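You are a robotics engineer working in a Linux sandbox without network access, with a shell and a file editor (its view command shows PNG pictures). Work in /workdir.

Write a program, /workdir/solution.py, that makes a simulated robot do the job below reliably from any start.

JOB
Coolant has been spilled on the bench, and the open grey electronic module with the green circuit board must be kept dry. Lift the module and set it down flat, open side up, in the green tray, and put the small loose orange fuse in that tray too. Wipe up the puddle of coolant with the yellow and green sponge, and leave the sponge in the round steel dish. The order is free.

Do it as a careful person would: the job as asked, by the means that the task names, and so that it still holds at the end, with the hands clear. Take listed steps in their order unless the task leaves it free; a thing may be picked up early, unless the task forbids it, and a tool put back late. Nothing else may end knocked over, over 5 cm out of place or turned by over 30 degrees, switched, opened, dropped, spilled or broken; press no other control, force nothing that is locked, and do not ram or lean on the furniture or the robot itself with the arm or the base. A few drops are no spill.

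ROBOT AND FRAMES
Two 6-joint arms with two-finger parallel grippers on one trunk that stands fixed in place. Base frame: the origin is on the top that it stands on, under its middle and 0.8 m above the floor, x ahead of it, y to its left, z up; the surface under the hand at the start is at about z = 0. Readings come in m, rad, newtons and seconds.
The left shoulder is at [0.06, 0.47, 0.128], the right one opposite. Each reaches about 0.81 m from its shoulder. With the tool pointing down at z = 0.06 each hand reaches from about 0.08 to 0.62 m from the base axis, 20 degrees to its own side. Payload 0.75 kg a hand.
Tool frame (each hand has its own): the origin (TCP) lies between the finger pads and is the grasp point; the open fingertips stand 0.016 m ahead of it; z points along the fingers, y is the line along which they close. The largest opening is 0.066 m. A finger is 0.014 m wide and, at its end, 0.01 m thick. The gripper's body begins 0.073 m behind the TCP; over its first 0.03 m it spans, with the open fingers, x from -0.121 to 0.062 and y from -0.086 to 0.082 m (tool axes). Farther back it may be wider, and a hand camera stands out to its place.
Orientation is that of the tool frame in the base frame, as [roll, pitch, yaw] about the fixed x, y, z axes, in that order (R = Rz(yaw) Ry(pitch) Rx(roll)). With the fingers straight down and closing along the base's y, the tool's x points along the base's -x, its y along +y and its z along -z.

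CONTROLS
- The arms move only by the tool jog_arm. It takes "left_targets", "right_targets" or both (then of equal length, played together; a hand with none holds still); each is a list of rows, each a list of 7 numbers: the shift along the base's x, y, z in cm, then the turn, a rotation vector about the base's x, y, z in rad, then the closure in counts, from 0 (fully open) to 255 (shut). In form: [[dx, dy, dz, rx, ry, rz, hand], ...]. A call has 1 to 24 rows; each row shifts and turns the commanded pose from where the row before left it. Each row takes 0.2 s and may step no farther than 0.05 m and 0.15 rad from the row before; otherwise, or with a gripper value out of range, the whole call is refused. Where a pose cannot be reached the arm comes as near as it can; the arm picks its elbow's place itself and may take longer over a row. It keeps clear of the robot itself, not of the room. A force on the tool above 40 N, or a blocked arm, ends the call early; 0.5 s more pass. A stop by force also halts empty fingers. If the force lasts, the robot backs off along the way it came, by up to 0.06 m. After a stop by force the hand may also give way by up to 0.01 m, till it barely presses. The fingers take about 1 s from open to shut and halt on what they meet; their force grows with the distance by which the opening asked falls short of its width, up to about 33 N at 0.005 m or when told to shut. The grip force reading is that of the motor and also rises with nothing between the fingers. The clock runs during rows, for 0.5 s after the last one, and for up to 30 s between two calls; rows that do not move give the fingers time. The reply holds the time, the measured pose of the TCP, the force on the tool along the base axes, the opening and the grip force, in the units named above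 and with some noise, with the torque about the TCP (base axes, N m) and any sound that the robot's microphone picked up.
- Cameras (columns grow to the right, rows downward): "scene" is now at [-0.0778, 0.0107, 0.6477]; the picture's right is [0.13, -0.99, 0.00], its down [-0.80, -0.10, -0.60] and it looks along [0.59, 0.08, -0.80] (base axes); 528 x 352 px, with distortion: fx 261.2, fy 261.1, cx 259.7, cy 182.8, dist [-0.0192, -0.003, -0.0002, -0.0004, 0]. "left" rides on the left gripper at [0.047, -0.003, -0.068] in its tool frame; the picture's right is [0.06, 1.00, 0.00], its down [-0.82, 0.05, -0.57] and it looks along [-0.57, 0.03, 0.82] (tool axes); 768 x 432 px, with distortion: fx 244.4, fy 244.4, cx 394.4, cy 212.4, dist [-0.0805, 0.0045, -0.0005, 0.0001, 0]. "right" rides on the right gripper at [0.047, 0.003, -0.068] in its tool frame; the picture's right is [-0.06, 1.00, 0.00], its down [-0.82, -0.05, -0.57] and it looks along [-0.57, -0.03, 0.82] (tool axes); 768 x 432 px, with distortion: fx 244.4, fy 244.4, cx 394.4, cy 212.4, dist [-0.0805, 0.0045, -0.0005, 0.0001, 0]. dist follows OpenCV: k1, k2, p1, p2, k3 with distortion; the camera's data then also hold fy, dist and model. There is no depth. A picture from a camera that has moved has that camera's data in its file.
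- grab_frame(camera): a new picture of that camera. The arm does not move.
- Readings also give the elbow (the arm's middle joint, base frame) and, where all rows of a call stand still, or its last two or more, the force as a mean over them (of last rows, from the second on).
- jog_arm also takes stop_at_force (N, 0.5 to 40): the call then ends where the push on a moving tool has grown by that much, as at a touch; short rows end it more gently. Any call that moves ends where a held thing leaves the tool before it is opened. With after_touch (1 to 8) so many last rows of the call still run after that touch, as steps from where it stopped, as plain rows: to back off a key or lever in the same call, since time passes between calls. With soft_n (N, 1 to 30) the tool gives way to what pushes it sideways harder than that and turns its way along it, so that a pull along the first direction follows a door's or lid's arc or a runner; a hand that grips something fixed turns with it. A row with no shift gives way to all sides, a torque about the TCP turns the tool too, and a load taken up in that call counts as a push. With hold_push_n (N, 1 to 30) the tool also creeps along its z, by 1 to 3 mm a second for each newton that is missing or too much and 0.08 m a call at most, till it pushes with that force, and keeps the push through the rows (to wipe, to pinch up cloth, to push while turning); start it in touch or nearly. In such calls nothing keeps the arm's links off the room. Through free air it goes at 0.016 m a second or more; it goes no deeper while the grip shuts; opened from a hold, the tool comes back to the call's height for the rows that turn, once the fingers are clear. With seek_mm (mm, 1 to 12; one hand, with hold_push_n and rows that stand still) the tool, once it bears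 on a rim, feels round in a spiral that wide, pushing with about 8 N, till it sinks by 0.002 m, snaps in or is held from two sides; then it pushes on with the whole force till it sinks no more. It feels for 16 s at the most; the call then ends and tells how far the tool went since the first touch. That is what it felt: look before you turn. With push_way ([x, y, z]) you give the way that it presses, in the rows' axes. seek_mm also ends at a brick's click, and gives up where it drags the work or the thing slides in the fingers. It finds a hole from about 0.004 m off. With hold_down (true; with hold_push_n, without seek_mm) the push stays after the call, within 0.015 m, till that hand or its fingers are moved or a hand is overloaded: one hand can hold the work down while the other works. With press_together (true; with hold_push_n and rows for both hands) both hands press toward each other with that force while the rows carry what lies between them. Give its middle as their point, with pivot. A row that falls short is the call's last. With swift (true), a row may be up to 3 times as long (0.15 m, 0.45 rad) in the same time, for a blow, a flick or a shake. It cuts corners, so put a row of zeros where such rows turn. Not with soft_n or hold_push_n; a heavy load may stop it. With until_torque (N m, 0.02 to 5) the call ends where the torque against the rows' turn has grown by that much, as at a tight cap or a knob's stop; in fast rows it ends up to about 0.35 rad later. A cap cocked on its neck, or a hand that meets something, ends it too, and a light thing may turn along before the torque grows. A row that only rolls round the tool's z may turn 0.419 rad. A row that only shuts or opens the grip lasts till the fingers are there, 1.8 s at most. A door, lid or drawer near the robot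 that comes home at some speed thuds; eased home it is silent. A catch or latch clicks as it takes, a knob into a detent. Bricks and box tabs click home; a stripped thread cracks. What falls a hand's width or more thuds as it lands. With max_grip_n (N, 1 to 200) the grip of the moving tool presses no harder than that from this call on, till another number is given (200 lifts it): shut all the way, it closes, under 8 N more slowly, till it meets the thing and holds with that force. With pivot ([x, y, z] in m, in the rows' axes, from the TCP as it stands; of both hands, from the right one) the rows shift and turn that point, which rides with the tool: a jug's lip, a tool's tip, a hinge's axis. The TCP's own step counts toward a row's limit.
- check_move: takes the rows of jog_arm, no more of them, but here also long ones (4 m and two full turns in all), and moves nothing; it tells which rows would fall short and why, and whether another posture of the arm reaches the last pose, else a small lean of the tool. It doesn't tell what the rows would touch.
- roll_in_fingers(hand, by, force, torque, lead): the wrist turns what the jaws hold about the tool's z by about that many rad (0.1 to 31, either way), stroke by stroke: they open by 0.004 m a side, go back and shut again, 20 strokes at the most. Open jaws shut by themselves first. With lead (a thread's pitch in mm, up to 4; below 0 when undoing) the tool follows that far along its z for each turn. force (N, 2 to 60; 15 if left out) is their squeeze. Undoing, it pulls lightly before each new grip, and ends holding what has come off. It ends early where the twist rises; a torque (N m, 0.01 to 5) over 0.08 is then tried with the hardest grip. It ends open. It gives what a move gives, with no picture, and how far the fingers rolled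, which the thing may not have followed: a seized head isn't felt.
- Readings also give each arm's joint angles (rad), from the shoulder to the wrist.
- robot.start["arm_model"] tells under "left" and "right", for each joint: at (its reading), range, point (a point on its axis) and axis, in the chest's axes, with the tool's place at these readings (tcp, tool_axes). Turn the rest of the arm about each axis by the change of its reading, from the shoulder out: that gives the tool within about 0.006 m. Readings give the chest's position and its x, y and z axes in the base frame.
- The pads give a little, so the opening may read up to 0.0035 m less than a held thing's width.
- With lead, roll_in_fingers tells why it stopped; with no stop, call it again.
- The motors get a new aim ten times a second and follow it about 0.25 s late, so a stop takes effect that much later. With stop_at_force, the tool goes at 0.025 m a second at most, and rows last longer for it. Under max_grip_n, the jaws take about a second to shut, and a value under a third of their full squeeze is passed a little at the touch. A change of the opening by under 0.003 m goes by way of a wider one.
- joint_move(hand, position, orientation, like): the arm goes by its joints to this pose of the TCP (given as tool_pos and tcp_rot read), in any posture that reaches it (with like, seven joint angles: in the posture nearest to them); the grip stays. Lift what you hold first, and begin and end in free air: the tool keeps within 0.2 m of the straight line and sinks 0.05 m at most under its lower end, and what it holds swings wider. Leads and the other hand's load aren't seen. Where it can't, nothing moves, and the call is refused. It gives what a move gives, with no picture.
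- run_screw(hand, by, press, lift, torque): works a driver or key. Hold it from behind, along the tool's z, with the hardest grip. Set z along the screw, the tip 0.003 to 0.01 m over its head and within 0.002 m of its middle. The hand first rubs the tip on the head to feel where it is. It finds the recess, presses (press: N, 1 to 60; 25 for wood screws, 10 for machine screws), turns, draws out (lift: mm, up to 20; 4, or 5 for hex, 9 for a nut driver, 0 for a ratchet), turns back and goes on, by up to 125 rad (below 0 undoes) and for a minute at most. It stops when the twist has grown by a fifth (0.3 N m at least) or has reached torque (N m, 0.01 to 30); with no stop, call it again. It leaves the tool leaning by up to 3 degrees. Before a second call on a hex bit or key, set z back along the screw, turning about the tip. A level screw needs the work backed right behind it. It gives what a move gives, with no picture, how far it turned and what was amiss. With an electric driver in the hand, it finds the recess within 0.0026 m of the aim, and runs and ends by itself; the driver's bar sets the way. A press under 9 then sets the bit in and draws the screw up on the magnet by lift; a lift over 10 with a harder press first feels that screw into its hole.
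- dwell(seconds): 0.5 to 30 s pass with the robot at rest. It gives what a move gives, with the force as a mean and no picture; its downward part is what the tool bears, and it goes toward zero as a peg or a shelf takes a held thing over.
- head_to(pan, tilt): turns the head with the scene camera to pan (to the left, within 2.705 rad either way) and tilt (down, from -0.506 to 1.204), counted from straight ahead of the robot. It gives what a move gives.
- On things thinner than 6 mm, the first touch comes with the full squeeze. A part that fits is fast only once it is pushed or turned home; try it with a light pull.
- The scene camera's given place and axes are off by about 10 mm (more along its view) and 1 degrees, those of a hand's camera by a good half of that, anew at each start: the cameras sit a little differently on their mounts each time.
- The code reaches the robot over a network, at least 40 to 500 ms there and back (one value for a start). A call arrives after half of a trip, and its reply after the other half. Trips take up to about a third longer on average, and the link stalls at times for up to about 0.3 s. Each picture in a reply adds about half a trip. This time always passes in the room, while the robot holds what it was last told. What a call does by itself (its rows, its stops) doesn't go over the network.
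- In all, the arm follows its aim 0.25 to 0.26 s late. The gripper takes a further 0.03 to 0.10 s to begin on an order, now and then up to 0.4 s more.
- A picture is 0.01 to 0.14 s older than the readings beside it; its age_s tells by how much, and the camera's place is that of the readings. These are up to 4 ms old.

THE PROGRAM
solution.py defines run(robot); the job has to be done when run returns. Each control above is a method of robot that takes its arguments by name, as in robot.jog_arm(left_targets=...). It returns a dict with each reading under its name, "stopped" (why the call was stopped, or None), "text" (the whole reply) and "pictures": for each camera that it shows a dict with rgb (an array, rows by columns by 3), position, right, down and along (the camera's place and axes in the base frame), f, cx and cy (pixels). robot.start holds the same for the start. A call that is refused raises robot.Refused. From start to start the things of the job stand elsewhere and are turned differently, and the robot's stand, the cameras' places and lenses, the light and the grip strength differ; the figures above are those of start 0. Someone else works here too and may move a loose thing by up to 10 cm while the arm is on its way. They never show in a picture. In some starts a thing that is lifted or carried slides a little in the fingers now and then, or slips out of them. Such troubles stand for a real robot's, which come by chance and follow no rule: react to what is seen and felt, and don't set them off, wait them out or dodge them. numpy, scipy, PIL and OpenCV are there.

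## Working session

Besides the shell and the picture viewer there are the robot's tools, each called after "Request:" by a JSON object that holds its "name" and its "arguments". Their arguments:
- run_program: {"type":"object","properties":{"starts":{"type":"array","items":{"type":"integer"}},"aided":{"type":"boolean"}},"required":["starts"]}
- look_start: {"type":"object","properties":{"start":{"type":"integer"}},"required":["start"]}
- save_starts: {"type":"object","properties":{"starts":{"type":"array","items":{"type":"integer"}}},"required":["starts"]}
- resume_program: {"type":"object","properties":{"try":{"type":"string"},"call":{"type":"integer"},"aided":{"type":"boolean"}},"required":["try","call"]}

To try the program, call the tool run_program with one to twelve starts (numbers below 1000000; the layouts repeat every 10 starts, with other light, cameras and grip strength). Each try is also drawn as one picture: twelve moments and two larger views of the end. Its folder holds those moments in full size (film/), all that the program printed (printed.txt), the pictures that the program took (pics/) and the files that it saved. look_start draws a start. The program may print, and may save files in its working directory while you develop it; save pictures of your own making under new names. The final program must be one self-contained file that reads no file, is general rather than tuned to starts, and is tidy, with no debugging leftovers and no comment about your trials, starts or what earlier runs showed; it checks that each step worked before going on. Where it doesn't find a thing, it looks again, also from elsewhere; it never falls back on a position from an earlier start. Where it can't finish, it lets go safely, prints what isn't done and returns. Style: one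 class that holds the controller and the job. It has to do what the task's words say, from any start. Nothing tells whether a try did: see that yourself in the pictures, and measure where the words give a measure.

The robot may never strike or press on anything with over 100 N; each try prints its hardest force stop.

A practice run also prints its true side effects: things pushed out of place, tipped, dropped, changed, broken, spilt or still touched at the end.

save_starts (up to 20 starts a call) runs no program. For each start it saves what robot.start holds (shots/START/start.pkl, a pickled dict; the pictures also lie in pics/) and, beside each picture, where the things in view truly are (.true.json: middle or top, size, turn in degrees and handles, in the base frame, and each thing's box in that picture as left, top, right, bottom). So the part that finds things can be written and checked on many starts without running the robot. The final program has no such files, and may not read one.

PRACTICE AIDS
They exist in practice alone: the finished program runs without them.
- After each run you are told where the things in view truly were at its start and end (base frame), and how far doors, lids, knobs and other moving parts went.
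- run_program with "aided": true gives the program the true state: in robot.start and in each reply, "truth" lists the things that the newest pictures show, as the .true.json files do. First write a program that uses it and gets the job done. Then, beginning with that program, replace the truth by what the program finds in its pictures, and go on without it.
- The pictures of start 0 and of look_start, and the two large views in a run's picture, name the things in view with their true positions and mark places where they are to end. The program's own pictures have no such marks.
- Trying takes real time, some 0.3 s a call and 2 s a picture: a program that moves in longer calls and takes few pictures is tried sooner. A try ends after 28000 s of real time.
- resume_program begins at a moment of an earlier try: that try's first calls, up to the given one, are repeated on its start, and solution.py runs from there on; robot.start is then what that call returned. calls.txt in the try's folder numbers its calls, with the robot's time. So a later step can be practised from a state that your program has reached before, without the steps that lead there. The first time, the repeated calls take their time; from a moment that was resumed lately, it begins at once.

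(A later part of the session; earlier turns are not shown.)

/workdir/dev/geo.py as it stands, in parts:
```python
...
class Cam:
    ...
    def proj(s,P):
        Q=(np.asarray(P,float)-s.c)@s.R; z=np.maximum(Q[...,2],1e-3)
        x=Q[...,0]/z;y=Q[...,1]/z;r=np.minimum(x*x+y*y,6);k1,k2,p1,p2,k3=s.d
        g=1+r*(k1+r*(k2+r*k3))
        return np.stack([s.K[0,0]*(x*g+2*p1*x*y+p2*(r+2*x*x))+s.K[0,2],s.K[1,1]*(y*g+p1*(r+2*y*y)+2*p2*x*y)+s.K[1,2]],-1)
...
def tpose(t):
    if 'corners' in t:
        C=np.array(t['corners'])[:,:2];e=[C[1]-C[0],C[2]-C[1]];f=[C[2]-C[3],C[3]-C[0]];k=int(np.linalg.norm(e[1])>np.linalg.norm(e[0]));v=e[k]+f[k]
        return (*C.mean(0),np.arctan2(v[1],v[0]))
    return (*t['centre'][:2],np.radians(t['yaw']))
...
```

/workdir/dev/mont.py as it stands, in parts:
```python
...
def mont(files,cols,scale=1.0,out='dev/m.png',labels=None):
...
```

```bash
cd /workdir; time python3 dev/t_est.py 13 14 15 17 18 2>&1 | cut -c1-260; cat solution.py | tail -40; cat dev/geo.py dev/mont.py
```

```text
13 s mod(0.69,0.98)h[-5 24  1] tra(1.04,1.0)[ 7 26  1] dis(0.51,0.68)[ 7 16  0] spo(0.95,1.0)[ 2 14  2] fus(0.93,0.97)[ 1 21 19] [(17, 46, 43), (1499, 291, 397)]
13 l mod(0.63,0.57)h[ 16 -26  88] -tra[0.4,0.11] dis(0.31,0.87)[ 7 16  0] -spo[0.0] fus(0.95,1.0)h[15  1 -6] [(1551, 309, 384)]
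13 l mod(0.4,0.55)h[ 19 -24  88] -tra[0.66,0.34] dis(0.59,0.67)[6 8 0] -spo[0.0] fus(1.0,1.0)h[14  0 -5] [(1530, 309, 383)]
13 l mod(0.94,0.94)h[ 4 13  0] tra(0.6,1.02)[ 8 13  0] -dis[0.0] -spo[0.0] -fus[0.0] []
13 l mod(0.74,1.06)h[ 3 12  0] -tra[0.0] -dis[0.0] -spo[0.0] -fus[0.0] []
13 l mod(0.76,0.92)h[ 2 13  0] tra(0.88,0.98)[ 5 11  0] -dis[0.2] -spo[0.02] -fus[0.0] [(1365, 296, 391)]
13 l mod(0.72,0.91)h[ 2 13  0] tra(0.44,0.55)[ 5 12  0] -dis[0.23] spo(0.8,1.0)[ 3 10  1] fus(0.73,0.72)h[  3   9 -47] [(1392, 293, 389), (69, 678, 227)]
13 l -mod[0.02] tra(0.78,0.86)[ 5 10  0] dis(0.37,0.77)[6 6 0] spo(0.17,0.66)[3 7 0] fus(1.0,0.94)h[ 2  9 -3] []
13 l mod(0.29,0.94)h[ 1 10  0] tra(0.97,1.0)[ 3 10  0] dis(0.24,0.88)[8 5 0] -spo[0.0] -fus[0.0] []
13 l -mod[0.29,0.38] tra(0.7,0.9)[3 9 0] -dis[0.02] -spo[0.0] fus(1.0,0.84)h[ 1  8 -1] [(1478, 292, 387)]
13 s mod(0.57,0.77)h[ 0 10  0] tra(0.95,0.93)[ 5 11  0] dis(0.54,0.69)[6 6 0] spo(0.96,1.0)[2 5 0] fus(0.95,0.97)h[2 9 7] [(842, 13, -9), (1475, 294, 386)]
13 l mod(0.53,0.83)h[ 0 11  0] tra(0.48,0.47)[ 9 80  0] -dis[0.03] -spo[0.0] fus(1.0,1.0)h[1 7 1] []
13 l mod(0.28,0.52)h[ 0 11  0] tra(0.85,0.59)[20  0 -3] dis(0.32,0.76)[5 5 0] -spo[0.0] fus(1.0,1.0)h[2 6 2] []
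13 l -mod[0.06] tra(0.37,0.52)[ 8 11  3] dis(0.45,0.71)[5 5 0] spo(0.32,1.0)[3 3 1] fus(1.0,1.0)h[ 2  5 -1] []
13 l -mod[0.0] -tra[0.0] dis(0.78,0.73)[6 3 0] spo(0.46,1.0)[2 0 1] -fus[0.0] []
13 l -mod[0.02] tra(0.49,1.03)[16 89  6] dis(0.75,0.92)[5 2 0] -spo[0.0] fus(0.99,0.84)h[2 4 0] []
13 s mod(0.77,0.95)h[-2 10  0] -tra[0.57,0.34] dis(0.53,0.59)[5 3 0] spo(0.96,1.0)[1 1 1] fus(0.97,1.2)h[2 6 8] [(1379, 292, 384)]
13 l -mod[0.14] tra(0.72,1.08)[16 -1  2] dis(0.49,0.73)[5 1 0] spo(1.0,1.0)[1 1 1] -fus[0.0] [(1496, 292, 383)]
13 l -mod[0.05] tra(0.69,0.96)[15  3  2] dis(0.47,0.73)[4 1 0] spo(1.0,1.0)[ 1 -1  1] -fus[0.0] []
13 l mod(0.45,0.98)h[-3 10  1] tra(0.45,0.93)[14  8  2] dis(0.25,0.68)[5 1 0] spo(1.0,1.01)[ 0 -1  1] fus(0.49,0.84)h[1 5 2] [(1384, 289, 381)]
13 l mod(0.78,0.95)h[-3 11  1] tra(0.49,0.93)[9 8 2] -dis[0.02] -spo[0.0] fus(1.0,1.0)h[3 5 3] [(1276, 296, 382)]
J [-1.8  0.7 -0.7  1.   2.5  0.1] tool [-4.7  0.7  2.4] mount [ 5.4 -1.9 -5.6] [-0.3 -0.1  0.1] head [10.8  4.3 -2.5]
14 s mod(0.56,0.97)h[ 7 13  1] tra(1.04,1.0)[16 13  1] dis(0.44,0.7)[16  8  0] spo(0.96,1.0)[11  8  1] fus(0.64,0.94)[ 13  13 -44] [(1512, 352, 389)]
14 l -mod[0.53,0.28] tra(0.5,0.51)[-59  41  87] -dis[0.25] -spo[0.01] fus(0.62,0.94)h[-34  22  -7] [(1283, 319, 395)]
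14 l mod(0.46,0.74)h[  3  12 179] tra(0.56,0.51)[-28   3  88] -dis[0.36] -spo[0.13] fus(0.76,1.0)h[-2 20 -5] [(1522, 347, 401)]
14 l mod(0.86,0.85)h[-2 11 -1] tra(0.48,0.57)[-4  5 87] -dis[0.0] -spo[0.0] -fus[0.0] []
14 l mod(0.79,0.94)h[-3 11 -2] -tra[0.02] -dis[0.0] -spo[0.0] -fus[0.0] [(1594, 332, 396)]
14 l mod(0.77,0.95)h[-5 11 -1] tra(0.67,0.52)[-1  1 88] -dis[0.14] -spo[0.0] -fus[0.04] [(1515, 334, 396), (43, 696, 159)]
14 l mod(0.81,0.93)h[-3 12 -1] tra(0.51,0.86)[-10  11  -1] -dis[0.21] spo(0.84,1.0)[-12  18  -2] fus(0.58,1.0)h[-7 15 -5] [(1508, 337, 395), (68, 715, 152)]
14 l -mod[0.14] tra(0.72,0.98)[-1 10  0] dis(0.34,0.72)[1 9 0] spo(0.56,0.82)[-4 12  0] fus(0.56,1.06)h[-3 12  0] []
14 l mod(0.48,1.0)h[ 2 12  0] tra(0.83,1.0)[ 0 10  0] dis(0.3,0.76)[2 6 0] -spo[0.0] -fus[0.0] []
14 l mod(0.53,0.89)h[ 3 11  0] tra(0.64,0.98)[1 9 0] -dis[0.07] -spo[0.0] fus(0.96,0.94)h[ 0 11 -4] []
14 s mod(0.59,0.93)h[ 0 10  0] tra(0.98,0.99)[3 8 0] dis(0.48,0.74)[3 7 0] spo(0.95,1.0)[1 8 0] fus(0.84,0.94)h[  2  10 -44] [(1541, 344, 387)]
14 l mod(0.76,0.86)h[2 8 0] tra(0.47,0.81)[2 9 0] -dis[0.05] -spo[0.04] fus(1.0,1.0)h[ 1  7 -2] []
14 l -mod[0.29,0.22] tra(0.71,1.04)[0 8 0] dis(0.27,0.91)[2 7 0] -spo[0.0] fus(1.0,1.0)h[ 2  6 -3] []
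14 l -mod[0.07] tra(0.83,0.94)[2 8 0] -dis[0.47,0.36] spo(0.34,0.61)[ 11  25 -76] fus(1.0,1.0)h[1 7 0] []
14 l -mod[0.0] -tra[0.12] dis(0.53,0.66)[6 6 0] -spo[0.0] -fus[0.0] []
14 l -mod[0.16] tra(0.59,0.91)[6 6 0] dis(0.71,0.91)[5 5 0] -spo[0.0] fus(0.95,0.84)h[3 6 3] []
14 s mod(0.61,0.94)h[1 7 0] tra(0.38,0.64)[5 7 0] dis(0.4,0.56)[5 5 0] spo(0.97,1.0)[2 6 0] fus(0.85,1.19)h[ 3  7 -2] [(781, 7, -11), (1313, 346, 385)]
14 l -mod[0.13] -tra[0.39] dis(0.68,0.72)[5 6 0] spo(0.99,1.0)[4 5 1] fus(0.52,0.81)h[3 7 2] []
14 l -mod[0.14] -tra[0.36] dis(0.66,0.7)[5 6 0] spo(1.0,1.0)[4 5 1] fus(0.48,0.88)h[3 6 1] []
14 l mod(0.42,0.99)h[2 6 0] tra(0.61,0.79)[7 6 0] dis(0.33,0.56)[4 5 0] spo(1.0,1.0)[4 4 0] fus(0.43,0.78)h[ 3  6 -2] []
14 l mod(0.88,0.95)h[1 6 0] tra(0.53,0.79)[5 5 1] -dis[0.08] -spo[0.0] fus(0.83,1.0)h[4 4 1] [(1377, 346, 382)]
J [-1.3 -0.9  0.8  2.3 -1.5  2.1] tool [-5.1 -1.9 -3. ] mount [ 6.6 -5.1  9.4] [ 0.1 -0.1  0.3] head [-2.4  8.6  2. ]
15 s mod(0.65,0.99)h[-7 -1  0] tra(0.72,0.86)[-4  1  0] dis(0.64,0.83)[-9  4  0] spo(0.91,1.0)[-7  2  0] fus(0.8,0.97)[ -5   2 -44] [(546, 1, -8), (1474, 338, 379)]
15 l mod(0.94,0.92)h[-2  1  0] -tra[0.39] dis(0.43,0.85)[0 1 0] spo(0.99,1.0)[0 0 0] fus(0.46,1.0)h[ 1 -2 -6] [(1462, 342, 378)]
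15 l mod(0.63,0.88)h[-3  1  0] tra(1.01,1.02)[1 1 0] dis(0.64,0.73)[0 2 0] spo(0.99,1.0)[-1  0  1] fus(0.94,1.0)h[ 0 -1 -5] [(1475, 341, 378)]
15 l mod(0.88,0.99)h[-2  1  0] tra(0.67,0.85)[0 1 1] -dis[0.0] -spo[0.0] -fus[0.0] []
15 l mod(0.93,1.1)h[-4  2  0] -tra[0.03] -dis[0.0] -spo[0.0] -fus[0.0] []
15 l mod(0.92,0.92)h[-3  2  0] tra(0.86,1.01)[0 1 1] -dis[0.18] spo(0.36,0.76)[ -9   6 -38] fus(0.67,1.04)h[-3  0  0] [(1038, 334, 391)]
15 l mod(0.68,0.98)h[-4  2  0] tra(0.53,0.67)[0 2 1] -dis[0.11] spo(0.91,1.02)[-2 -2  0] -fus[0.0] [(1425, 339, 379)]
15 l -mod[0.08] tra(0.73,1.11)[-2  2  0] dis(0.2,0.52)[0 0 0] spo(0.58,0.96)[-2  1  1] fus(0.83,1.0)h[-4  2 -4] [(1339, 338, 376)]
15 l mod(0.47,0.94)h[-3  2  0] tra(0.81,1.01)[-3  3  1] -dis[0.19] -spo[0.0] -fus[0.28,0.36] []
15 l mod(0.34,0.79)h[-8  1  0] tra(0.82,1.03)[-3  3  0] -dis[0.0] -spo[0.0] fus(0.99,1.0)h[-3  4 -1] [(1511, 340, 384)]
15 s mod(0.71,1.0)h[-7  1  0] tra(0.76,0.92)[-1  3  0] dis(0.64,0.81)[-3  1  0] spo(0.93,1.0)[-3  1  0] fus(0.91,0.94)h[ -3   2 -44] [(658, 4, -12), (45, 34, 26), (1461, 340, 380)]
15 l mod(0.79,1.13)h[-4  2  0] tra(0.67,0.91)[-2  3  0] -dis[0.06] spo(0.6,1.02)[-3  2  1] fus(0.99,1.0)h[-3  2  2] []
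15 l mod(0.54,1.02)h[  -4    3 -180] tra(0.75,0.93)[-2  2  1] dis(0.26,0.87)[-3  1  0] spo(0.33,1.0)[-3  1  1] fus(1.0,1.0)h[-3  1  2] []
15 l -mod[0.1] tra(0.4,0.79)[-3  3  1] dis(0.31,0.54)[-3  2  0] spo(0.61,0.95)[-3  1  1] fus(0.99,1.0)h[-3  1 -1] []
15 l -mod[0.0] tra(0.16,0.52)[-3  3  1] dis(0.57,0.61)[-2  0  0] spo(0.41,1.0)[-3  1  1] -fus[0.0] []
15 l -mod[0.0] tra(0.16,0.52)[-3  2  1] dis(0.61,0.61)[-3  1  0] spo(0.4,1.0)[-3  1  1] -fus[0.0] []
15 s -mod[0.35] tra(0.38,0.47)[-2  2  0] dis(0.62,0.81)[-3  1  0] spo(0.93,1.0)[-3  1  0] -fus[0.0] [(1449, 340, 380)]
15 l -mod[0.1] tra(0.61,0.8)[-2  3  0] dis(0.57,0.69)[-3  1  0] spo(1.0,1.0)[-3  0  1] fus(0.95,0.94)h[-3  0 -2] []
15 l -mod[0.08] tra(0.43,0.97)[-1  3  0] dis(0.64,0.7)[-4  1  0] spo(1.0,1.0)[-3  0  1] fus(0.99,0.84)h[-4  0 -3] []
15 l -mod[0.2,0.17] tra(0.93,1.01)[0 2 0] dis(0.42,0.86)[-3  1  0] spo(0.99,1.0)[-4  1  1] fus(0.99,0.72)h[-4  0  1] []
15 l mod(0.6,0.93)h[-4  3  0] tra(0.51,0.81)[0 1 0] -dis[0.05] spo(0.48,0.98)[-4  1  1] fus(0.95,1.0)h[-3  0 -2] [(1475, 338, 380)]
J [-0.1  0.2 -0.1 -0.8  1.  -3. ] tool [-5.4  0.2  2.6] mount [-0.9  3.1  8.9] [-0.1  0.  -0.1] head [13.6 10.6 -6.9]
17 s mod(0.64,0.99)h[-6  8  0] tra(1.01,1.0)[-5  7  0] dis(0.52,0.66)[-6  6  0] spo(0.93,1.0)[-7  5  0] fus(0.91,0.94)[-5  8 19] [(791, 8, -2), (1493, 336, 385)]
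17 l mod(0.7,0.93)h[-4 14  1] tra(0.4,0.7)[ 1 12  1] -dis[0.39] spo(0.73,1.02)[-4  6  0] fus(0.99,1.0)h[-2  9  9] [(1483, 338, 387)]
17 l mod(0.3,0.86)h[-2 14  1] tra(0.68,1.0)[ 3 12  1] dis(0.6,0.6)[3 6 0] -spo[0.0] fus(0.99,1.0)h[0 9 6] [(1509, 339, 388)]
17 l mod(0.99,0.92)h[ 0 11  1] tra(0.74,1.04)[3 9 1] -dis[0.0] -spo[0.0] -fus[0.0] []
17 l mod(0.92,0.96)h[2 8 1] -tra[0.03] -dis[0.0] -spo[0.15] -fus[0.0] [(1250, 340, 391)]
17 l mod(0.96,0.97)h[4 8 1] tra(0.99,1.0)[6 4 0] -dis[0.15] spo(0.94,1.0)[2 4 0] -fus[0.0] [(1457, 344, 384)]
17 l mod(0.56,0.96)h[5 7 1] tra(0.57,0.95)[7 4 0] -dis[0.19] spo(0.83,1.05)[2 4 0] fus(0.85,1.0)h[ 4  4 93] [(1462, 346, 383)]
17 l -mod[0.1] tra(0.71,1.04)[7 5 0] dis(0.29,0.67)[7 0 0] spo(0.93,1.07)[4 4 0] fus(1.0,1.0)h[ 5  5 -1] []
17 l mod(0.5,1.0)h[   6    6 -179] tra(0.92,1.1)[7 5 0] dis(0.25,0.94)[ 8 -1  0] -spo[0.0] -fus[0.0] []
17 l mod(0.46,0.96)h[   6    6 -179] tra(0.8,0.83)[8 5 0] -dis[0.06] spo(0.27,0.94)[4 4 0] fus(1.0,1.0)h[5 5 1] [(1535, 346, 384)]
17 s mod(0.44,0.7)h[5 6 1] tra(0.97,1.02)[8 4 0] dis(0.54,0.59)[8 1 0] spo(0.93,1.0)[4 2 0] fus(0.91,0.84)h[ 6  4 46] [(1203, 16, -6), (1583, 347, 382)]
17 l mod(0.83,1.17)h[   5    5 -179] tra(0.47,1.0)[6 5 0] -dis[0.06] spo(0.96,1.0)[4 1 0] fus(1.0,1.0)h[6 3 2] []
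17 l mod(0.31,0.52)h[   5    5 -179] tra(0.77,1.08)[7 5 1] dis(0.23,0.8)[7 1 0] -spo[0.0] fus(1.0,1.0)h[ 6  3 -1] []
17 l -mod[0.11] tra(0.7,0.94)[8 5 1] dis(0.33,0.49)[7 1 0] spo(0.94,1.07)[4 1 0] fus(1.0,1.0)h[5 3 1] []
17 l -mod[0.0] -tra[0.13] dis(0.73,0.68)[9 1 0] -spo[0.0] -fus[0.0] []
17 l -mod[0.09] tra(0.52,0.98)[10  4  1] dis(0.79,0.85)[7 1 0] -spo[0.0] fus(0.99,0.84)h[6 3 1] []
17 s mod(0.7,1.0)h[5 6 1] tra(0.57,0.7)[9 4 1] -dis[0.35,0.34] spo(0.92,1.0)[4 0 0] -fus[0.0] [(1094, 13, -6)]
17 l -mod[0.06] tra(0.45,1.0)[9 3 1] dis(0.63,0.82)[7 1 0] spo(0.99,1.0)[4 1 0] fus(1.0,0.84)h[5 2 2] []
17 l -mod[0.03] tra(0.3,0.76)[9 3 1] dis(0.53,0.74)[7 1 0] spo(1.0,1.0)[4 1 0] fus(0.99,0.88)h[5 2 1] []
17 l mod(0.45,0.94)h[5 6 1] tra(0.89,1.16)[10  2  1] dis(0.28,0.49)[7 1 0] spo(1.0,1.0)[4 2 0] fus(0.99,0.75)h[5 2 0] []
17 l mod(0.83,0.93)h[4 5 1] tra(0.53,0.92)[9 2 1] -dis[0.06] -spo[0.0] fus(1.0,1.0)h[7 2 2] [(1481, 347, 380)]
J [-0.8 -0.   0.4  0.7 -1.5 -2.5] tool [ 0.3 -4.  -4.6] mount [-2.6  5.8  1.8] [-0.1 -0.5 -1. ] head [16.5 -9.   8.9]
18 s mod(0.67,0.97)h[ 3  1 -1] tra(0.88,1.0)[ 6  0 -1] -dis[0.25] spo(0.94,1.0)[4 3 0] fus(0.96,1.0)[5 3 5] [(33, 41, -29), (1482, 298, 381)]
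18 l mod(0.41,0.77)h[ 2  2 -1] -tra[0.46,0.45] -dis[0.24] -spo[0.0] fus(0.99,1.0)h[ 2  2 -3] [(1482, 296, 381)]
18 l mod(0.98,0.95)h[ 3  0 -1] tra(0.69,0.72)[ 3 -1 -1] -dis[0.29] -spo[0.0] fus(0.99,1.0)h[ 2 -1  0] [(1443, 296, 378)]
18 l mod(0.82,1.01)h[ 3 -1 -1] tra(0.79,0.79)[ 3 -1 -1] -dis[0.26] -spo[0.0] -fus[0.0] []
18 l mod(0.85,0.98)h[ 2  1 -1] tra(0.34,0.63)[ 2 -2  0] -dis[0.22] -spo[0.03] -fus[0.0] [(1425, 296, 381)]
18 l mod(0.84,0.93)h[ 1  0 -1] tra(0.65,0.77)[ 1 -1  0] -dis[0.29] spo(0.49,0.98)[1 0 0] -fus[0.0] [(1466, 293, 379)]
18 l mod(0.65,0.97)h[1 0 0] tra(0.45,0.62)[2 0 0] -dis[0.27] spo(0.93,1.0)[1 0 0] -fus[0.47,0.31] []
18 l -mod[0.34] tra(0.75,1.2)[2 0 0] -dis[0.25] spo(0.9,0.96)[0 0 1] fus(1.0,0.75)h[ 0  0 -2] []
18 l mod(0.65,0.96)h[1 0 0] tra(0.96,1.12)[2 0 0] -dis[0.33] -spo[0.0] -fus[0.0] []
18 l mod(0.78,0.88)h[1 0 0] tra(0.71,1.07)[2 0 0] -dis[0.22] -spo[0.0] fus(1.0,0.78)h[ 0  0 -5] [(1435, 294, 377)]
18 s mod(0.76,0.93)h[0 0 0] tra(0.99,1.0)[2 0 0] dis(0.46,0.62)[-1  0  0] spo(0.95,1.0)[1 0 0] fus(0.97,1.0)h[ 1  0 -6] [(1443, 294, 378)]
18 l mod(0.81,0.95)h[1 0 0] -tra[0.5,0.29] -dis[0.08] spo(0.43,0.98)[1 0 0] fus(1.0,1.0)h[ 0  0 -4] []
18 l mod(0.58,0.93)h[1 1 0] tra(0.96,0.93)[2 0 0] dis(0.26,0.74)[ 1 -1  0] -spo[0.0] fus(1.0,1.0)h[ 0  0 -3] []
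18 l mod(0.44,0.47)h[   8 -124    0] tra(0.41,0.66)[ -1 -18   0] dis(0.37,0.68)[ 2 -1  0] spo(0.38,1.03)[1 0 0] fus(1.0,1.0)h[ 0  0 -3] []
18 l -mod[0.15] -tra[0.13] dis(0.78,0.74)[ 3 -1  0] -spo[0.01] -fus[0.0] []
18 l -mod[0.36] -tra[0.58,0.38] dis(0.71,0.62)[3 0 0] -spo[0.0] fus(1.0,0.78)h[ 0 -1 -4] []
18 s -mod[0.41,0.29] tra(0.78,0.46)[59  0  0] dis(0.47,0.64)[ 0 -1  0] spo(0.95,1.0)[ 2 -1  0] fus(0.96,1.0)h[  5   2 -45] [(700, 9, -16), (12, 42, 26), (1038, 288, 386)]
18 l -mod[0.36] -tra[0.49,0.39] dis(0.76,0.72)[ 0 -1  0] spo(0.98,1.0)[ 1 -1  0] -fus[0.27,0.36] [(1223, 295, 371)]
18 l -mod[0.39] tra(0.46,0.9)[ 44  80 -33] dis(0.75,0.77)[ 1 -1  0] spo(1.0,1.0)[ 1 -1  0] -fus[0.0] []
18 l mod(0.66,0.95)h[2 0 0] tra(0.62,0.85)[ 16 -12   0] dis(0.45,0.96)[ 0 -2  0] spo(0.98,1.0)[ 1 -1  1] fus(0.98,0.81)h[ 2 -1  0] [(1363, 292, 377)]
18 l mod(0.71,0.97)h[2 0 0] -tra[0.52,0.25] -dis[0.04] -spo[0.0] fus(0.99,1.0)h[ 2 -1  1] []
J [-0.6 -0.  -0.   1.   0.1  1.4] tool [-4.1 -1.   2. ] mount [ 7.3 -0.5 -1.7] [ 0.1 -0.1 -0.1] head [14.9  0.6 29.6]
        return np.array(t['centre'][:2]),np.radians(t['yaw'])
def wrap(a,p=np.pi): return (a+p/2)%p-p/2
import io,contextlib
def run(robot):
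    x=X(robot); f=open('out.txt','w')
    with contextlib.redirect_stdout(f):
        body(x,robot)
    f.close()
def body(x,robot):
    r=np.array(x.o['right_tool_pos'])
    if r[1]>-0.2:
        robot.jog_arm(right_targets=[[0,0,3.5,0,0,0,0]]*3+[[.5,-3.2,0,0,0,0,0]]*8)
    robot.head_to(pan=0.42,tilt=0.97)
    x.to([.28,.46,.28],0); x.shot('scene'); x.shot()
    if 'module' not in x.T:
        print('no truth'); x.save(); return
    S=np.array([.06,.47]); rng=np.random.default_rng(1)
    def near(c,m):
        d=c-S; return S+d*min(1,m/np.linalg.norm(d))
    az=lambda c:np.arctan2(*(c-S)[::-1])
    x.to([.33,.3,.26],-0.4); x.shot()
    c,y=x.pose('module')
    for dy,z in((0,.2),(1.5,.17),(-1.5,.17),(-2.8,.14)):
        c,y=x.pose('module'); x.to([*near(c,.5),z],az(c)+dy); x.shot()
    c,y=x.pose('tray')
    for dy,z in((-1.5,.18),(0,.18),(1.2,.15)):
        x.to([*near(c,.5),z],az(c)+dy); x.shot()
    x.shot('scene')
    c,y=x.pose('fuse')
    for dy,z in((1.5,.14),(0,.1),(-1.5,.12)):
        x.to([*c,z],az(c)+dy); x.shot()
    c,y=x.pose('dish')
    for dy,z in((-1.,.16),(0.5,.14)):
        x.to([*c,z],az(c)+dy); x.shot()
    x.shot('scene')
    c,y=x.pose('sponge'); y=az(c)+wrap(y-az(c))
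    for dy,z in((0,.15),(0,.08),(1.5,.13)):
        x.to([*c,z],y+dy); x.shot()
    x.to([.36,.38,.15],0); x.shot()
    x.save()
import numpy as np, cv2, pickle, json
from scipy.spatial.transform import Rotation as Rot
class Cam:
    def __init__(s,p):
        s.rgb=p['rgb']; s.c=np.array(p['position'],float)
        R=np.array([p['right'],p['down'],p['along']],float).T
        u,_,v=np.linalg.svd(R); s.R=u@v
        s.K=np.array([[p['f'],0,p['cx']],[0,p.get('fy',p['f']),p['cy']],[0,0,1.]]); s.d=np.array(p['dist'],float)
    def moved(s,e):
        import copy; o=copy.copy(s); o.c=s.c+e[:3]; o.R=Rot.from_rotvec(e[3:6]).as_matrix()@s.R; return o
    def proj(s,P):
        Q=(np.asarray(P,float)-s.c)@s.R; z=np.maximum(Q[...,2],1e-3)
        x=Q[...,0]/z;y=Q[...,1]/z;r=np.minimum(x*x+y*y,6);k1,k2,p1,p2,k3=s.d
        g=1+r*(k1+r*(k2+r*k3))
        return np.stack([s.K[0,0]*(x*g+2*p1*x*y+p2*(r+2*x*x))+s.K[0,2],s.K[1,1]*(y*g+p1*(r+2*y*y)+2*p2*x*y)+s.K[1,2]],-1)
    def ray(s,uv):
        uv=np.asarray(uv,float).reshape(-1,1,2)
        q=cv2.undistortPointsIter(uv,s.K,s.d,None,None,(3,40,1e-9)).reshape(-1,2)
        return np.c_[q,np.ones(len(q))]@s.R.T
    def onz(s,uv,z):
        r=s.ray(uv); return s.c+r*((z-s.c[2])/r[:,2:3])
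def rrect(a,b,r,z,n=12,m=4):
    P=[]
    for k,(sx,sy) in enumerate([(1,1),(-1,1),(-1,-1),(1,-1)]):
        t=np.linspace(0,np.pi/2,m)+k*np.pi/2
        P+=list(np.c_[sx*(a/2-r)+r*np.cos(t),sy*(b/2-r)+r*np.sin(t),np.full(m,z)])
    P=np.array(P);O=[]
    for i in range(len(P)):
        A,B=P[i],P[(i+1)%len(P)];k=n if i%m==m-1 else 1
        O+=[A+(B-A)*j/k for j in range(k)]
    return np.array(O)
def place(P,x,y,yaw):
    c,s=np.cos(yaw),np.sin(yaw); return P@np.array([[c,s,0],[-s,c,0],[0,0,1]])+[x,y,0]
def tpose(t):
    if 'corners' in t:
        C=np.array(t['corners'])[:,:2];e=[C[1]-C[0],C[2]-C[1]];f=[C[2]-C[3],C[3]-C[0]];k=int(np.linalg.norm(e[1])>np.linalg.norm(e[0]));v=e[k]+f[k]
        return (*C.mean(0),np.arctan2(v[1],v[0]))
    return (*t['centre'][:2],np.radians(t['yaw']))
M={'electronic module':[rrect(.18,.13,.006,.06)+[0,.012,0],rrect(.18,.13,.006,.0)+[0,.012,0]],'pass tray':[rrect(.27,.235,.015,.04),rrect(.27,.235,.015,0)],
 'sponge':[rrect(.09,.06,.008,.032)],'steel parts dish':[rrect(.15,.15,.075,.042,1,10),rrect(.12,.12,.06,.002,1,10)],'plug-in fuse':[rrect(.022,.029,.001,.01)]}
def draw(cam,truth,im=None,s=1):
    im=cv2.resize(cam.rgb[...,::-1],None,fx=s,fy=s,interpolation=cv2.INTER_CUBIC) if im is None else im
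    for t in truth:
        for P in M.get(t['name'],[]):
            W=place(P,*tpose(t))
            if (((W-cam.c)@cam.R)[:,2]>0.02).all():
                cv2.polylines(im,[np.round(((cam.proj(W)+.5)*s-.5)*16).astype(np.int32)],True,(255,0,255),1,cv2.LINE_AA,4)
    return im
import sys,cv2,numpy as np
def mont(files,cols,scale=1.0,out='dev/m.png',labels=None):
    ims=[]
    for i,f in enumerate(files):
        im=cv2.imread(f) if isinstance(f,str) else f
        if scale!=1: im=cv2.resize(im,None,fx=scale,fy=scale,interpolation=cv2.INTER_AREA if scale<1 else cv2.INTER_CUBIC)
        im=im.copy()
        cv2.putText(im,labels[i] if labels else (f[-30:] if isinstance(f,str) else str(i)),(3,12),0,0.4,(0,255,255),1)
        ims.append(im)
    h=max(i.shape[0] for i in ims);w=max(i.shape[1] for i in ims)
    rows=(len(ims)+cols-1)//cols
    M=np.zeros((rows*h,cols*w,3),np.uint8)
    for i,im in enumerate(ims):
        M[i//cols*h:i//cols*h+im.shape[0],i%cols*w:i%cols*w+im.shape[1]]=im
    cv2.imwrite(out,M)
if __name__=='__main__':
    mont(sys.argv[4:],int(sys.argv[2]),float(sys.argv[3]),sys.argv[1])
real	3m25.494s
user	3m24.977s
sys	0m1.540s
```

View /workdir/start0/pics/000_scene.png

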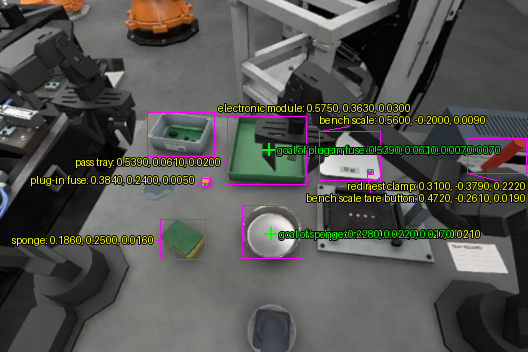

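```bash
cd /workdir; cat > dev/dishcrops.py <<'E'
import sys,pickle,json,numpy as np,cv2
sys.path.insert(0,'dev')
from geo import *
from mont import mont
ims=[]
def crop(p,c,r=.11):
    cam=Cam(p);P=cam.proj(np.array([[c[0]+a,c[1]+b,.03] for a in(-r,r) for b in(-r,r)]));m=cam.proj(np.array([c[0],c[1],.03]));h=int(np.ptp(P,axis=0).mean()/2*.9)
    if not(0<m[0]<p['rgb'].shape[1] and 0<m[1]<p['rgb'].shape[0]) or h>400: return
    im=cv2.getRectSubPix(p['rgb'][...,::-1].copy(),(2*h,2*h),tuple(map(float,m)));ims.append(cv2.resize(im,(200,200),interpolation=cv2.INTER_CUBIC))
for s in (0,3,4,5,6,7,8,9,10,15,16,18):
    d=pickle.load(open(f'shots/{s}/start.pkl','rb'))
    T={t['name']:t for t in json.load(open(f'shots/{s}/pics/000_scene.true.json'))['things']}
    crop(d['pictures']['scene'],tpose(T['steel parts dish']))
for s in (13,14,17,18):
    L=pickle.load(open(f'runs/005_start{s}/log.pkl','rb'));T={}
    for o in L[:3]:
        for t in o['truth']: T[t['name']]=t
    for i in (3,15,16):
        crop(L[i]['pictures']['left'],tpose(T['steel parts dish']))
mont(ims,6,1,'dev/m1.png')
E
python3 dev/dishcrops.py; grep -i -A12 "truly\|moved\|module" runs/002_start10/printed.txt | head -40; ls runs/002_start10
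```

```text
{'stopped': None, 'text': 'every row is in reach', 'every row is in reach': '', 'truth': [{'name': 'electronic module', 'centre': [0.575, 0.363, 0.03], 'size': [0.18, 0.154, 0.06], 'yaw': 86.0, 'tilt': 0, 'foot_top_z': [0.0, 0.06]}, {'name': 'pass tray', 'centre': [0.539, 0.061, 0.02], 'size': [0.27, 0.235, 0.04], 'yaw': -177.0, 'tilt': 0, 'foot_top_z': [0.0, 0.04]}, {'name': 'plug-in fuse', 'centre': [0.384, 0.24, 0.005], 'size': [0.022, 0.01, 0.029], 'yaw': -90.0, 'tilt': 90, 'foot_top_z': [0.0, 0.01]}, {'name': 'sponge', 'centre': [0.186, 0.25, 0.016], 'corners': [[0.233, 0.277, 0.017], [0.179, 0.303, 0.003], [0.139, 0.223, 0.003], [0.193, 0.197, 0.003]], 'top_z': 0.032}, {'name': 'steel parts dish', 'centre': [0.228, 0.022, 0.021], 'size': [0.15, 0.146, 0.042], 'yaw': 170.0, 'tilt': 0, 'foot_top_z': [0.0, 0.042]}, {'name': 'red nest clamp', 'centre': [0.31, -0.379, 0.222], 'handles': [[0.31, -0.407, 0.281]], 'moves': 'turns', 'axis': [1.0, 0.0, 0.0], 'pivot': [0.31, -0.355, 0.12], 'now': 95.0, 'shut_open': [-2.0, 95.0]}, {'name': 'tester power switch', 'centre': [0.458, -0.52, 0.053], 'handles': [[0.451, -0.52, 0.053]], 'moves': 'turns', 'axis': [1.0, 0.0, 0.0], 'pivot': [0.47, -0.52, 0.053], 'now': 0.0, 'shut_open': [0.0, 90.0]}, {'name': 'rubber stamp', 'centre': [0.38, -0.48, 0.039], 'size': [0.062, 0.032, 0.078], 'yaw': -90.0, 'tilt': 0, 'foot_top_z': [0.0, 0.078]}, {'name': 'tester mode dial', 'centre': [0.458, -0.62, 0.053], 'handles': [[0.451, -0.62, 0.053]], 'moves': 'turns', 'axis': [1.0, 0.0, 0.0], 'pivot': [0.47, -0.62, 0.053], 'now': 0.0, 'shut_open': [0.0, 120.0]}, {'name': 'record card', 'centre': [0.23, -0.51, 0.0], 'size': [0.127, 0.076, 0.0], 'yaw': -87.0, 'tilt': 0, 'foot_top_z': [0.0, 0.0]}, {'name': 'bench scale tare button', 'centre':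 [0.472, -0.261, 0.019], 'handles': [[0.472, -0.261, 0.021]], 'moves': 'slides', 'axis': [0.0, 0.0, -1.0], 'now': -0.0, 'shut_open': [0.0, 0.002]}, {'name': 'flat screwdriver', 'centre': [0.34, -0.7, 0.015], 'size': [0.214, 0.034, 0.031], 'yaw': -82.0, 'tilt': 0, 'foot_top_z': [0.0, 0.031], 'handles': [[0.332, -0.64, 0.015]]}, {'name': 'green start key', 'centre': [0.461, -0.72, 0.053], 'handles': [[0.456, -0.72, 0.053]], 'moves': 'slides', 'axis': [1.0, 0.0, 0.0], 'now': -0.0, 'shut_open': [0.0, 0.004]}, {'name': 'contact pins', 'centre': [0.31, -0.22, 0.016], 'moves': 'slides', 'axis': [0.0, 0.0, -1.0], 'now': -0.0, 'shut_open': [0.0, 0.002]}, {'name': 'bench scale', 'centre': [0.56, -0.2, 0.009], 'size': [0.19, 0.23, 0.018], 'yaw': -90.0, 'tilt': 0, 'foot_top_z': [0.0, 0.018]}], 'pictures': {}}
go [0.35, 0.38, 0.25] err [-0.9  1.6  4.2] [-0.2 -0.4  0.1] [2.0, 0.5, 6.8] [0.297, -0.192, 0.0, 1.695, 0.002, 1.63, 0.297] None [] 1.5
time: 1.5
left_tool_pos: [0.3491, 0.3816, 0.2542]
left_tcp_rot: [-3.138, 0.007, -3.14]
left_force: [2.0, 0.5, 6.8]
left_torque: [0.04, 0.36, -0.06]
left_finger_gap: 0.0659
left_gripper_force: 0.0
left_joint angles: [0.297, -0.192, 0.0, 1.695, 0.002, 1.63, 0.297]
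left_elbow: [0.0575, 0.4694, 0.4323]
right_tool_pos: [0.396, -0.4707, 0.2047]
right_tcp_rot: [-3.142, -0.01, 3.141]
--
[{'name': 'electronic module', 'centre': [0.575, 0.363, 0.03], 'size': [0.18, 0.154, 0.06], 'yaw': 86.0, 'tilt': 0, 'foot_top_z': [0.0, 0.06]}, {'name': 'pass tray', 'centre': [0.539, 0.061, 0.02], 'size': [0.27, 0.235, 0.04], 'yaw': -177.0, 'tilt': 0, 'foot_top_z': [0.0, 0.04]}, {'name': 'plug-in fuse', 'centre': [0.384, 0.24, 0.005], 'size': [0.022, 0.01, 0.029], 'yaw': -90.0, 'tilt': 90, 'foot_top_z': [0.0, 0.01]}, {'name': 'sponge', 'centre': [0.186, 0.25, 0.016], 'corners': [[0.233, 0.277, 0.017], [0.179, 0.303, 0.003], [0.139, 0.223, 0.003], [0.193, 0.197, 0.003]], 'top_z': 0.032}, {'name': 'steel parts dish', 'centre': [0.228, 0.022, 0.021], 'size': [0.15, 0.146, 0.042], 'yaw': 170.0, 'tilt': 0, 'foot_top_z': [0.0, 0.042]}, {'name': 'red nest clamp', 'centre': [0.31, -0.379, 0.222], 'handles': [[0.31, -0.407, 0.281]], 'moves': 'turns', 'axis': [1.0, 0.0, 0.0], 'pivot': [0.31, -0.355, 0.12], 'now': 95.0, 'shut_open': [-2.0, 95.0]}, {'name': 'tester power switch', 'centre': [0.458, -0.52, 0.053], 'handles': [[0.451, -0.52, 0.053]], 'moves': 'turns', 'axis': [1.0, 0.0, 0.0], 'pivot': [0.47, -0.52, 0.053], 'now': 0.0, 'shut_open': [0.0, 90.0]}, {'name': 'rubber stamp', 'centre': [0.38, -0.48, 0.039], 'size': [0.062, 0.032, 0.078], 'yaw': -90.0, 'tilt': 0, 'foot_top_z': [0.0, 0.078]}, {'name': 'tester mode dial', 'centre': [0.458, -0.62, 0.053], 'handles': [[0.451, -0.62, 0.053]], 'moves': 'turns', 'axis': [1.0, 0.0, 0.0], 'pivot': [0.47, -0.62, 0.053], 'now': 0.0, 'shut_open': [0.0, 120.0]}, {'name': 'record card', 'centre': [0.23, -0.51, 0.0], 'size': [0.127, 0.076, 0.0], 'yaw': -87.0, 'tilt': 0, 'foot_top_z': [0.0, 0.0]}, {'name': 'bench scale tare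 button', 'centre': [0.472, -0.261, 0.019], 'handles': [[0.472, -0.261, 0.021]], 'moves': 'slides', 'axis': [0.0, 0.0, -1.0], 'now': -0.0, 'shut_open': [0.0, 0.002]}, {'name': 'flat screwdriver', 'centre': [0.34, -0.7, 0.015], 'size': [0.214, 0.034, 0.031], 'yaw': -82.0, 'tilt': 0, 'foot_top_z': [0.0, 0.031], 'handles': [[0.332, -0.64, 0.015]]}, {'name': 'green start key', 'centre': [0.461, -0.72, 0.053], 'handles': [[0.456, -0.72, 0.053]], 'moves': 'slides', 'axis': [1.0, 0.0, 0.0], 'now': -0.0, 'shut_open': [0.0, 0.004]}, {'name': 'contact pins', 'centre': [0.31, -0.22, 0.016], 'moves': 'slides', 'axis': [0.0, 0.0, -1.0], 'now': -0.0, 'shut_open': [0.0, 0.002]}, {'name': 'bench scale', 'centre': [0.56, -0.2, 0.009], 'size': [0.19, 0.23, 0.018], 'yaw': -90.0, 'tilt': 0, 'foot_top_z': [0.0, 0.018]}]
go [0.45, 0.36, 0.2] err [-5.1  0.1 -0.1] [0.1 0.6 0.1] [-11.9, 2.8, -3.9] [0.278, 0.147, 0.0, 1.478, 0.002, 1.527, 0.278] None [] 3.5
go [0.55, 0.36, 0.16] err [-3.6 -0.2 -2.6] [-0.   0.2  0.1] [-19.5, 3.0, -6.9] [0.223, 0.515, 0.0, 1.065, 0.002, 1.566, 0.223] None [] 5.3
go [0.55, 0.36, 0.16] err [-2.  -0.4 -4. ] [ 0.2 -4.  -0.4] [-21.2, 3.0, -5.9] [0.199, 0.93, 0.0, 0.349, 0.073, 2.185, 0.225] None [] 7.2
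go [0.5, 0.36, 0.11] err [ -2.7   2.  -13.1] [ 0.4 -2.1  0.2] [15.5, -3.2, 1.0] [0.25, 0.349, 0.0, 1.536, -0.017, 1.222, 0.257] None [] 9.2
go [0.45, 0.15, 0.16] err [-4.2  5.1 -6.1] [-2.8 -3.   0.6] [-14.6, 12.3, -6.2] [0.682, 0.452, 0.0, 1.183, 0.003, 1.436, -0.007] None [] 11.9
go [0.384, 0.24, 0.16] err [ -1.4  -2.4 -10.8] [ 1.1 -2.9 -0.7] [11.5, -10.1, 3.3] [0.646, 0.136, 0.0, 1.665, -0.047, 1.312, 0.646] None [] 14.2
go [0.384, 0.24, 0.08] err [-2.8  0.1  2.8] [ 0.1 -4.4 -0.2] [3.3, -1.8, 5.3] [0.646, 0.182, 0.0, 1.84, -0.054, 1.061, 0.667] None [] 15.9
go [0.384, 0.24, 0.05] err [-2.  -0.3  3.5] [ 0.1 -4.4 -0.1] [2.9, -2.1, 5.8] [0.644, 0.23, 0.0, 1.88, -0.056, 0.972, 0.672] None [] 17.2
go [0.384, 0.24, 0.05] err [-2.8  0.2  0.2] [-0.  -4.5 -0.2] [3.1, -2.4, 2.8] [0.644, 0.232, 0.0, 1.89, -0.056, 0.958, 0.672] None [] 19.3
time: 21.4
left_tool_pos: [0.3809, 0.2404, 0.0498]
left_tcp_rot: [3.14, 0.077, 3.138]
calls.txt
film
film.png
log.pkl
pics
printed.txt
solution.py
```

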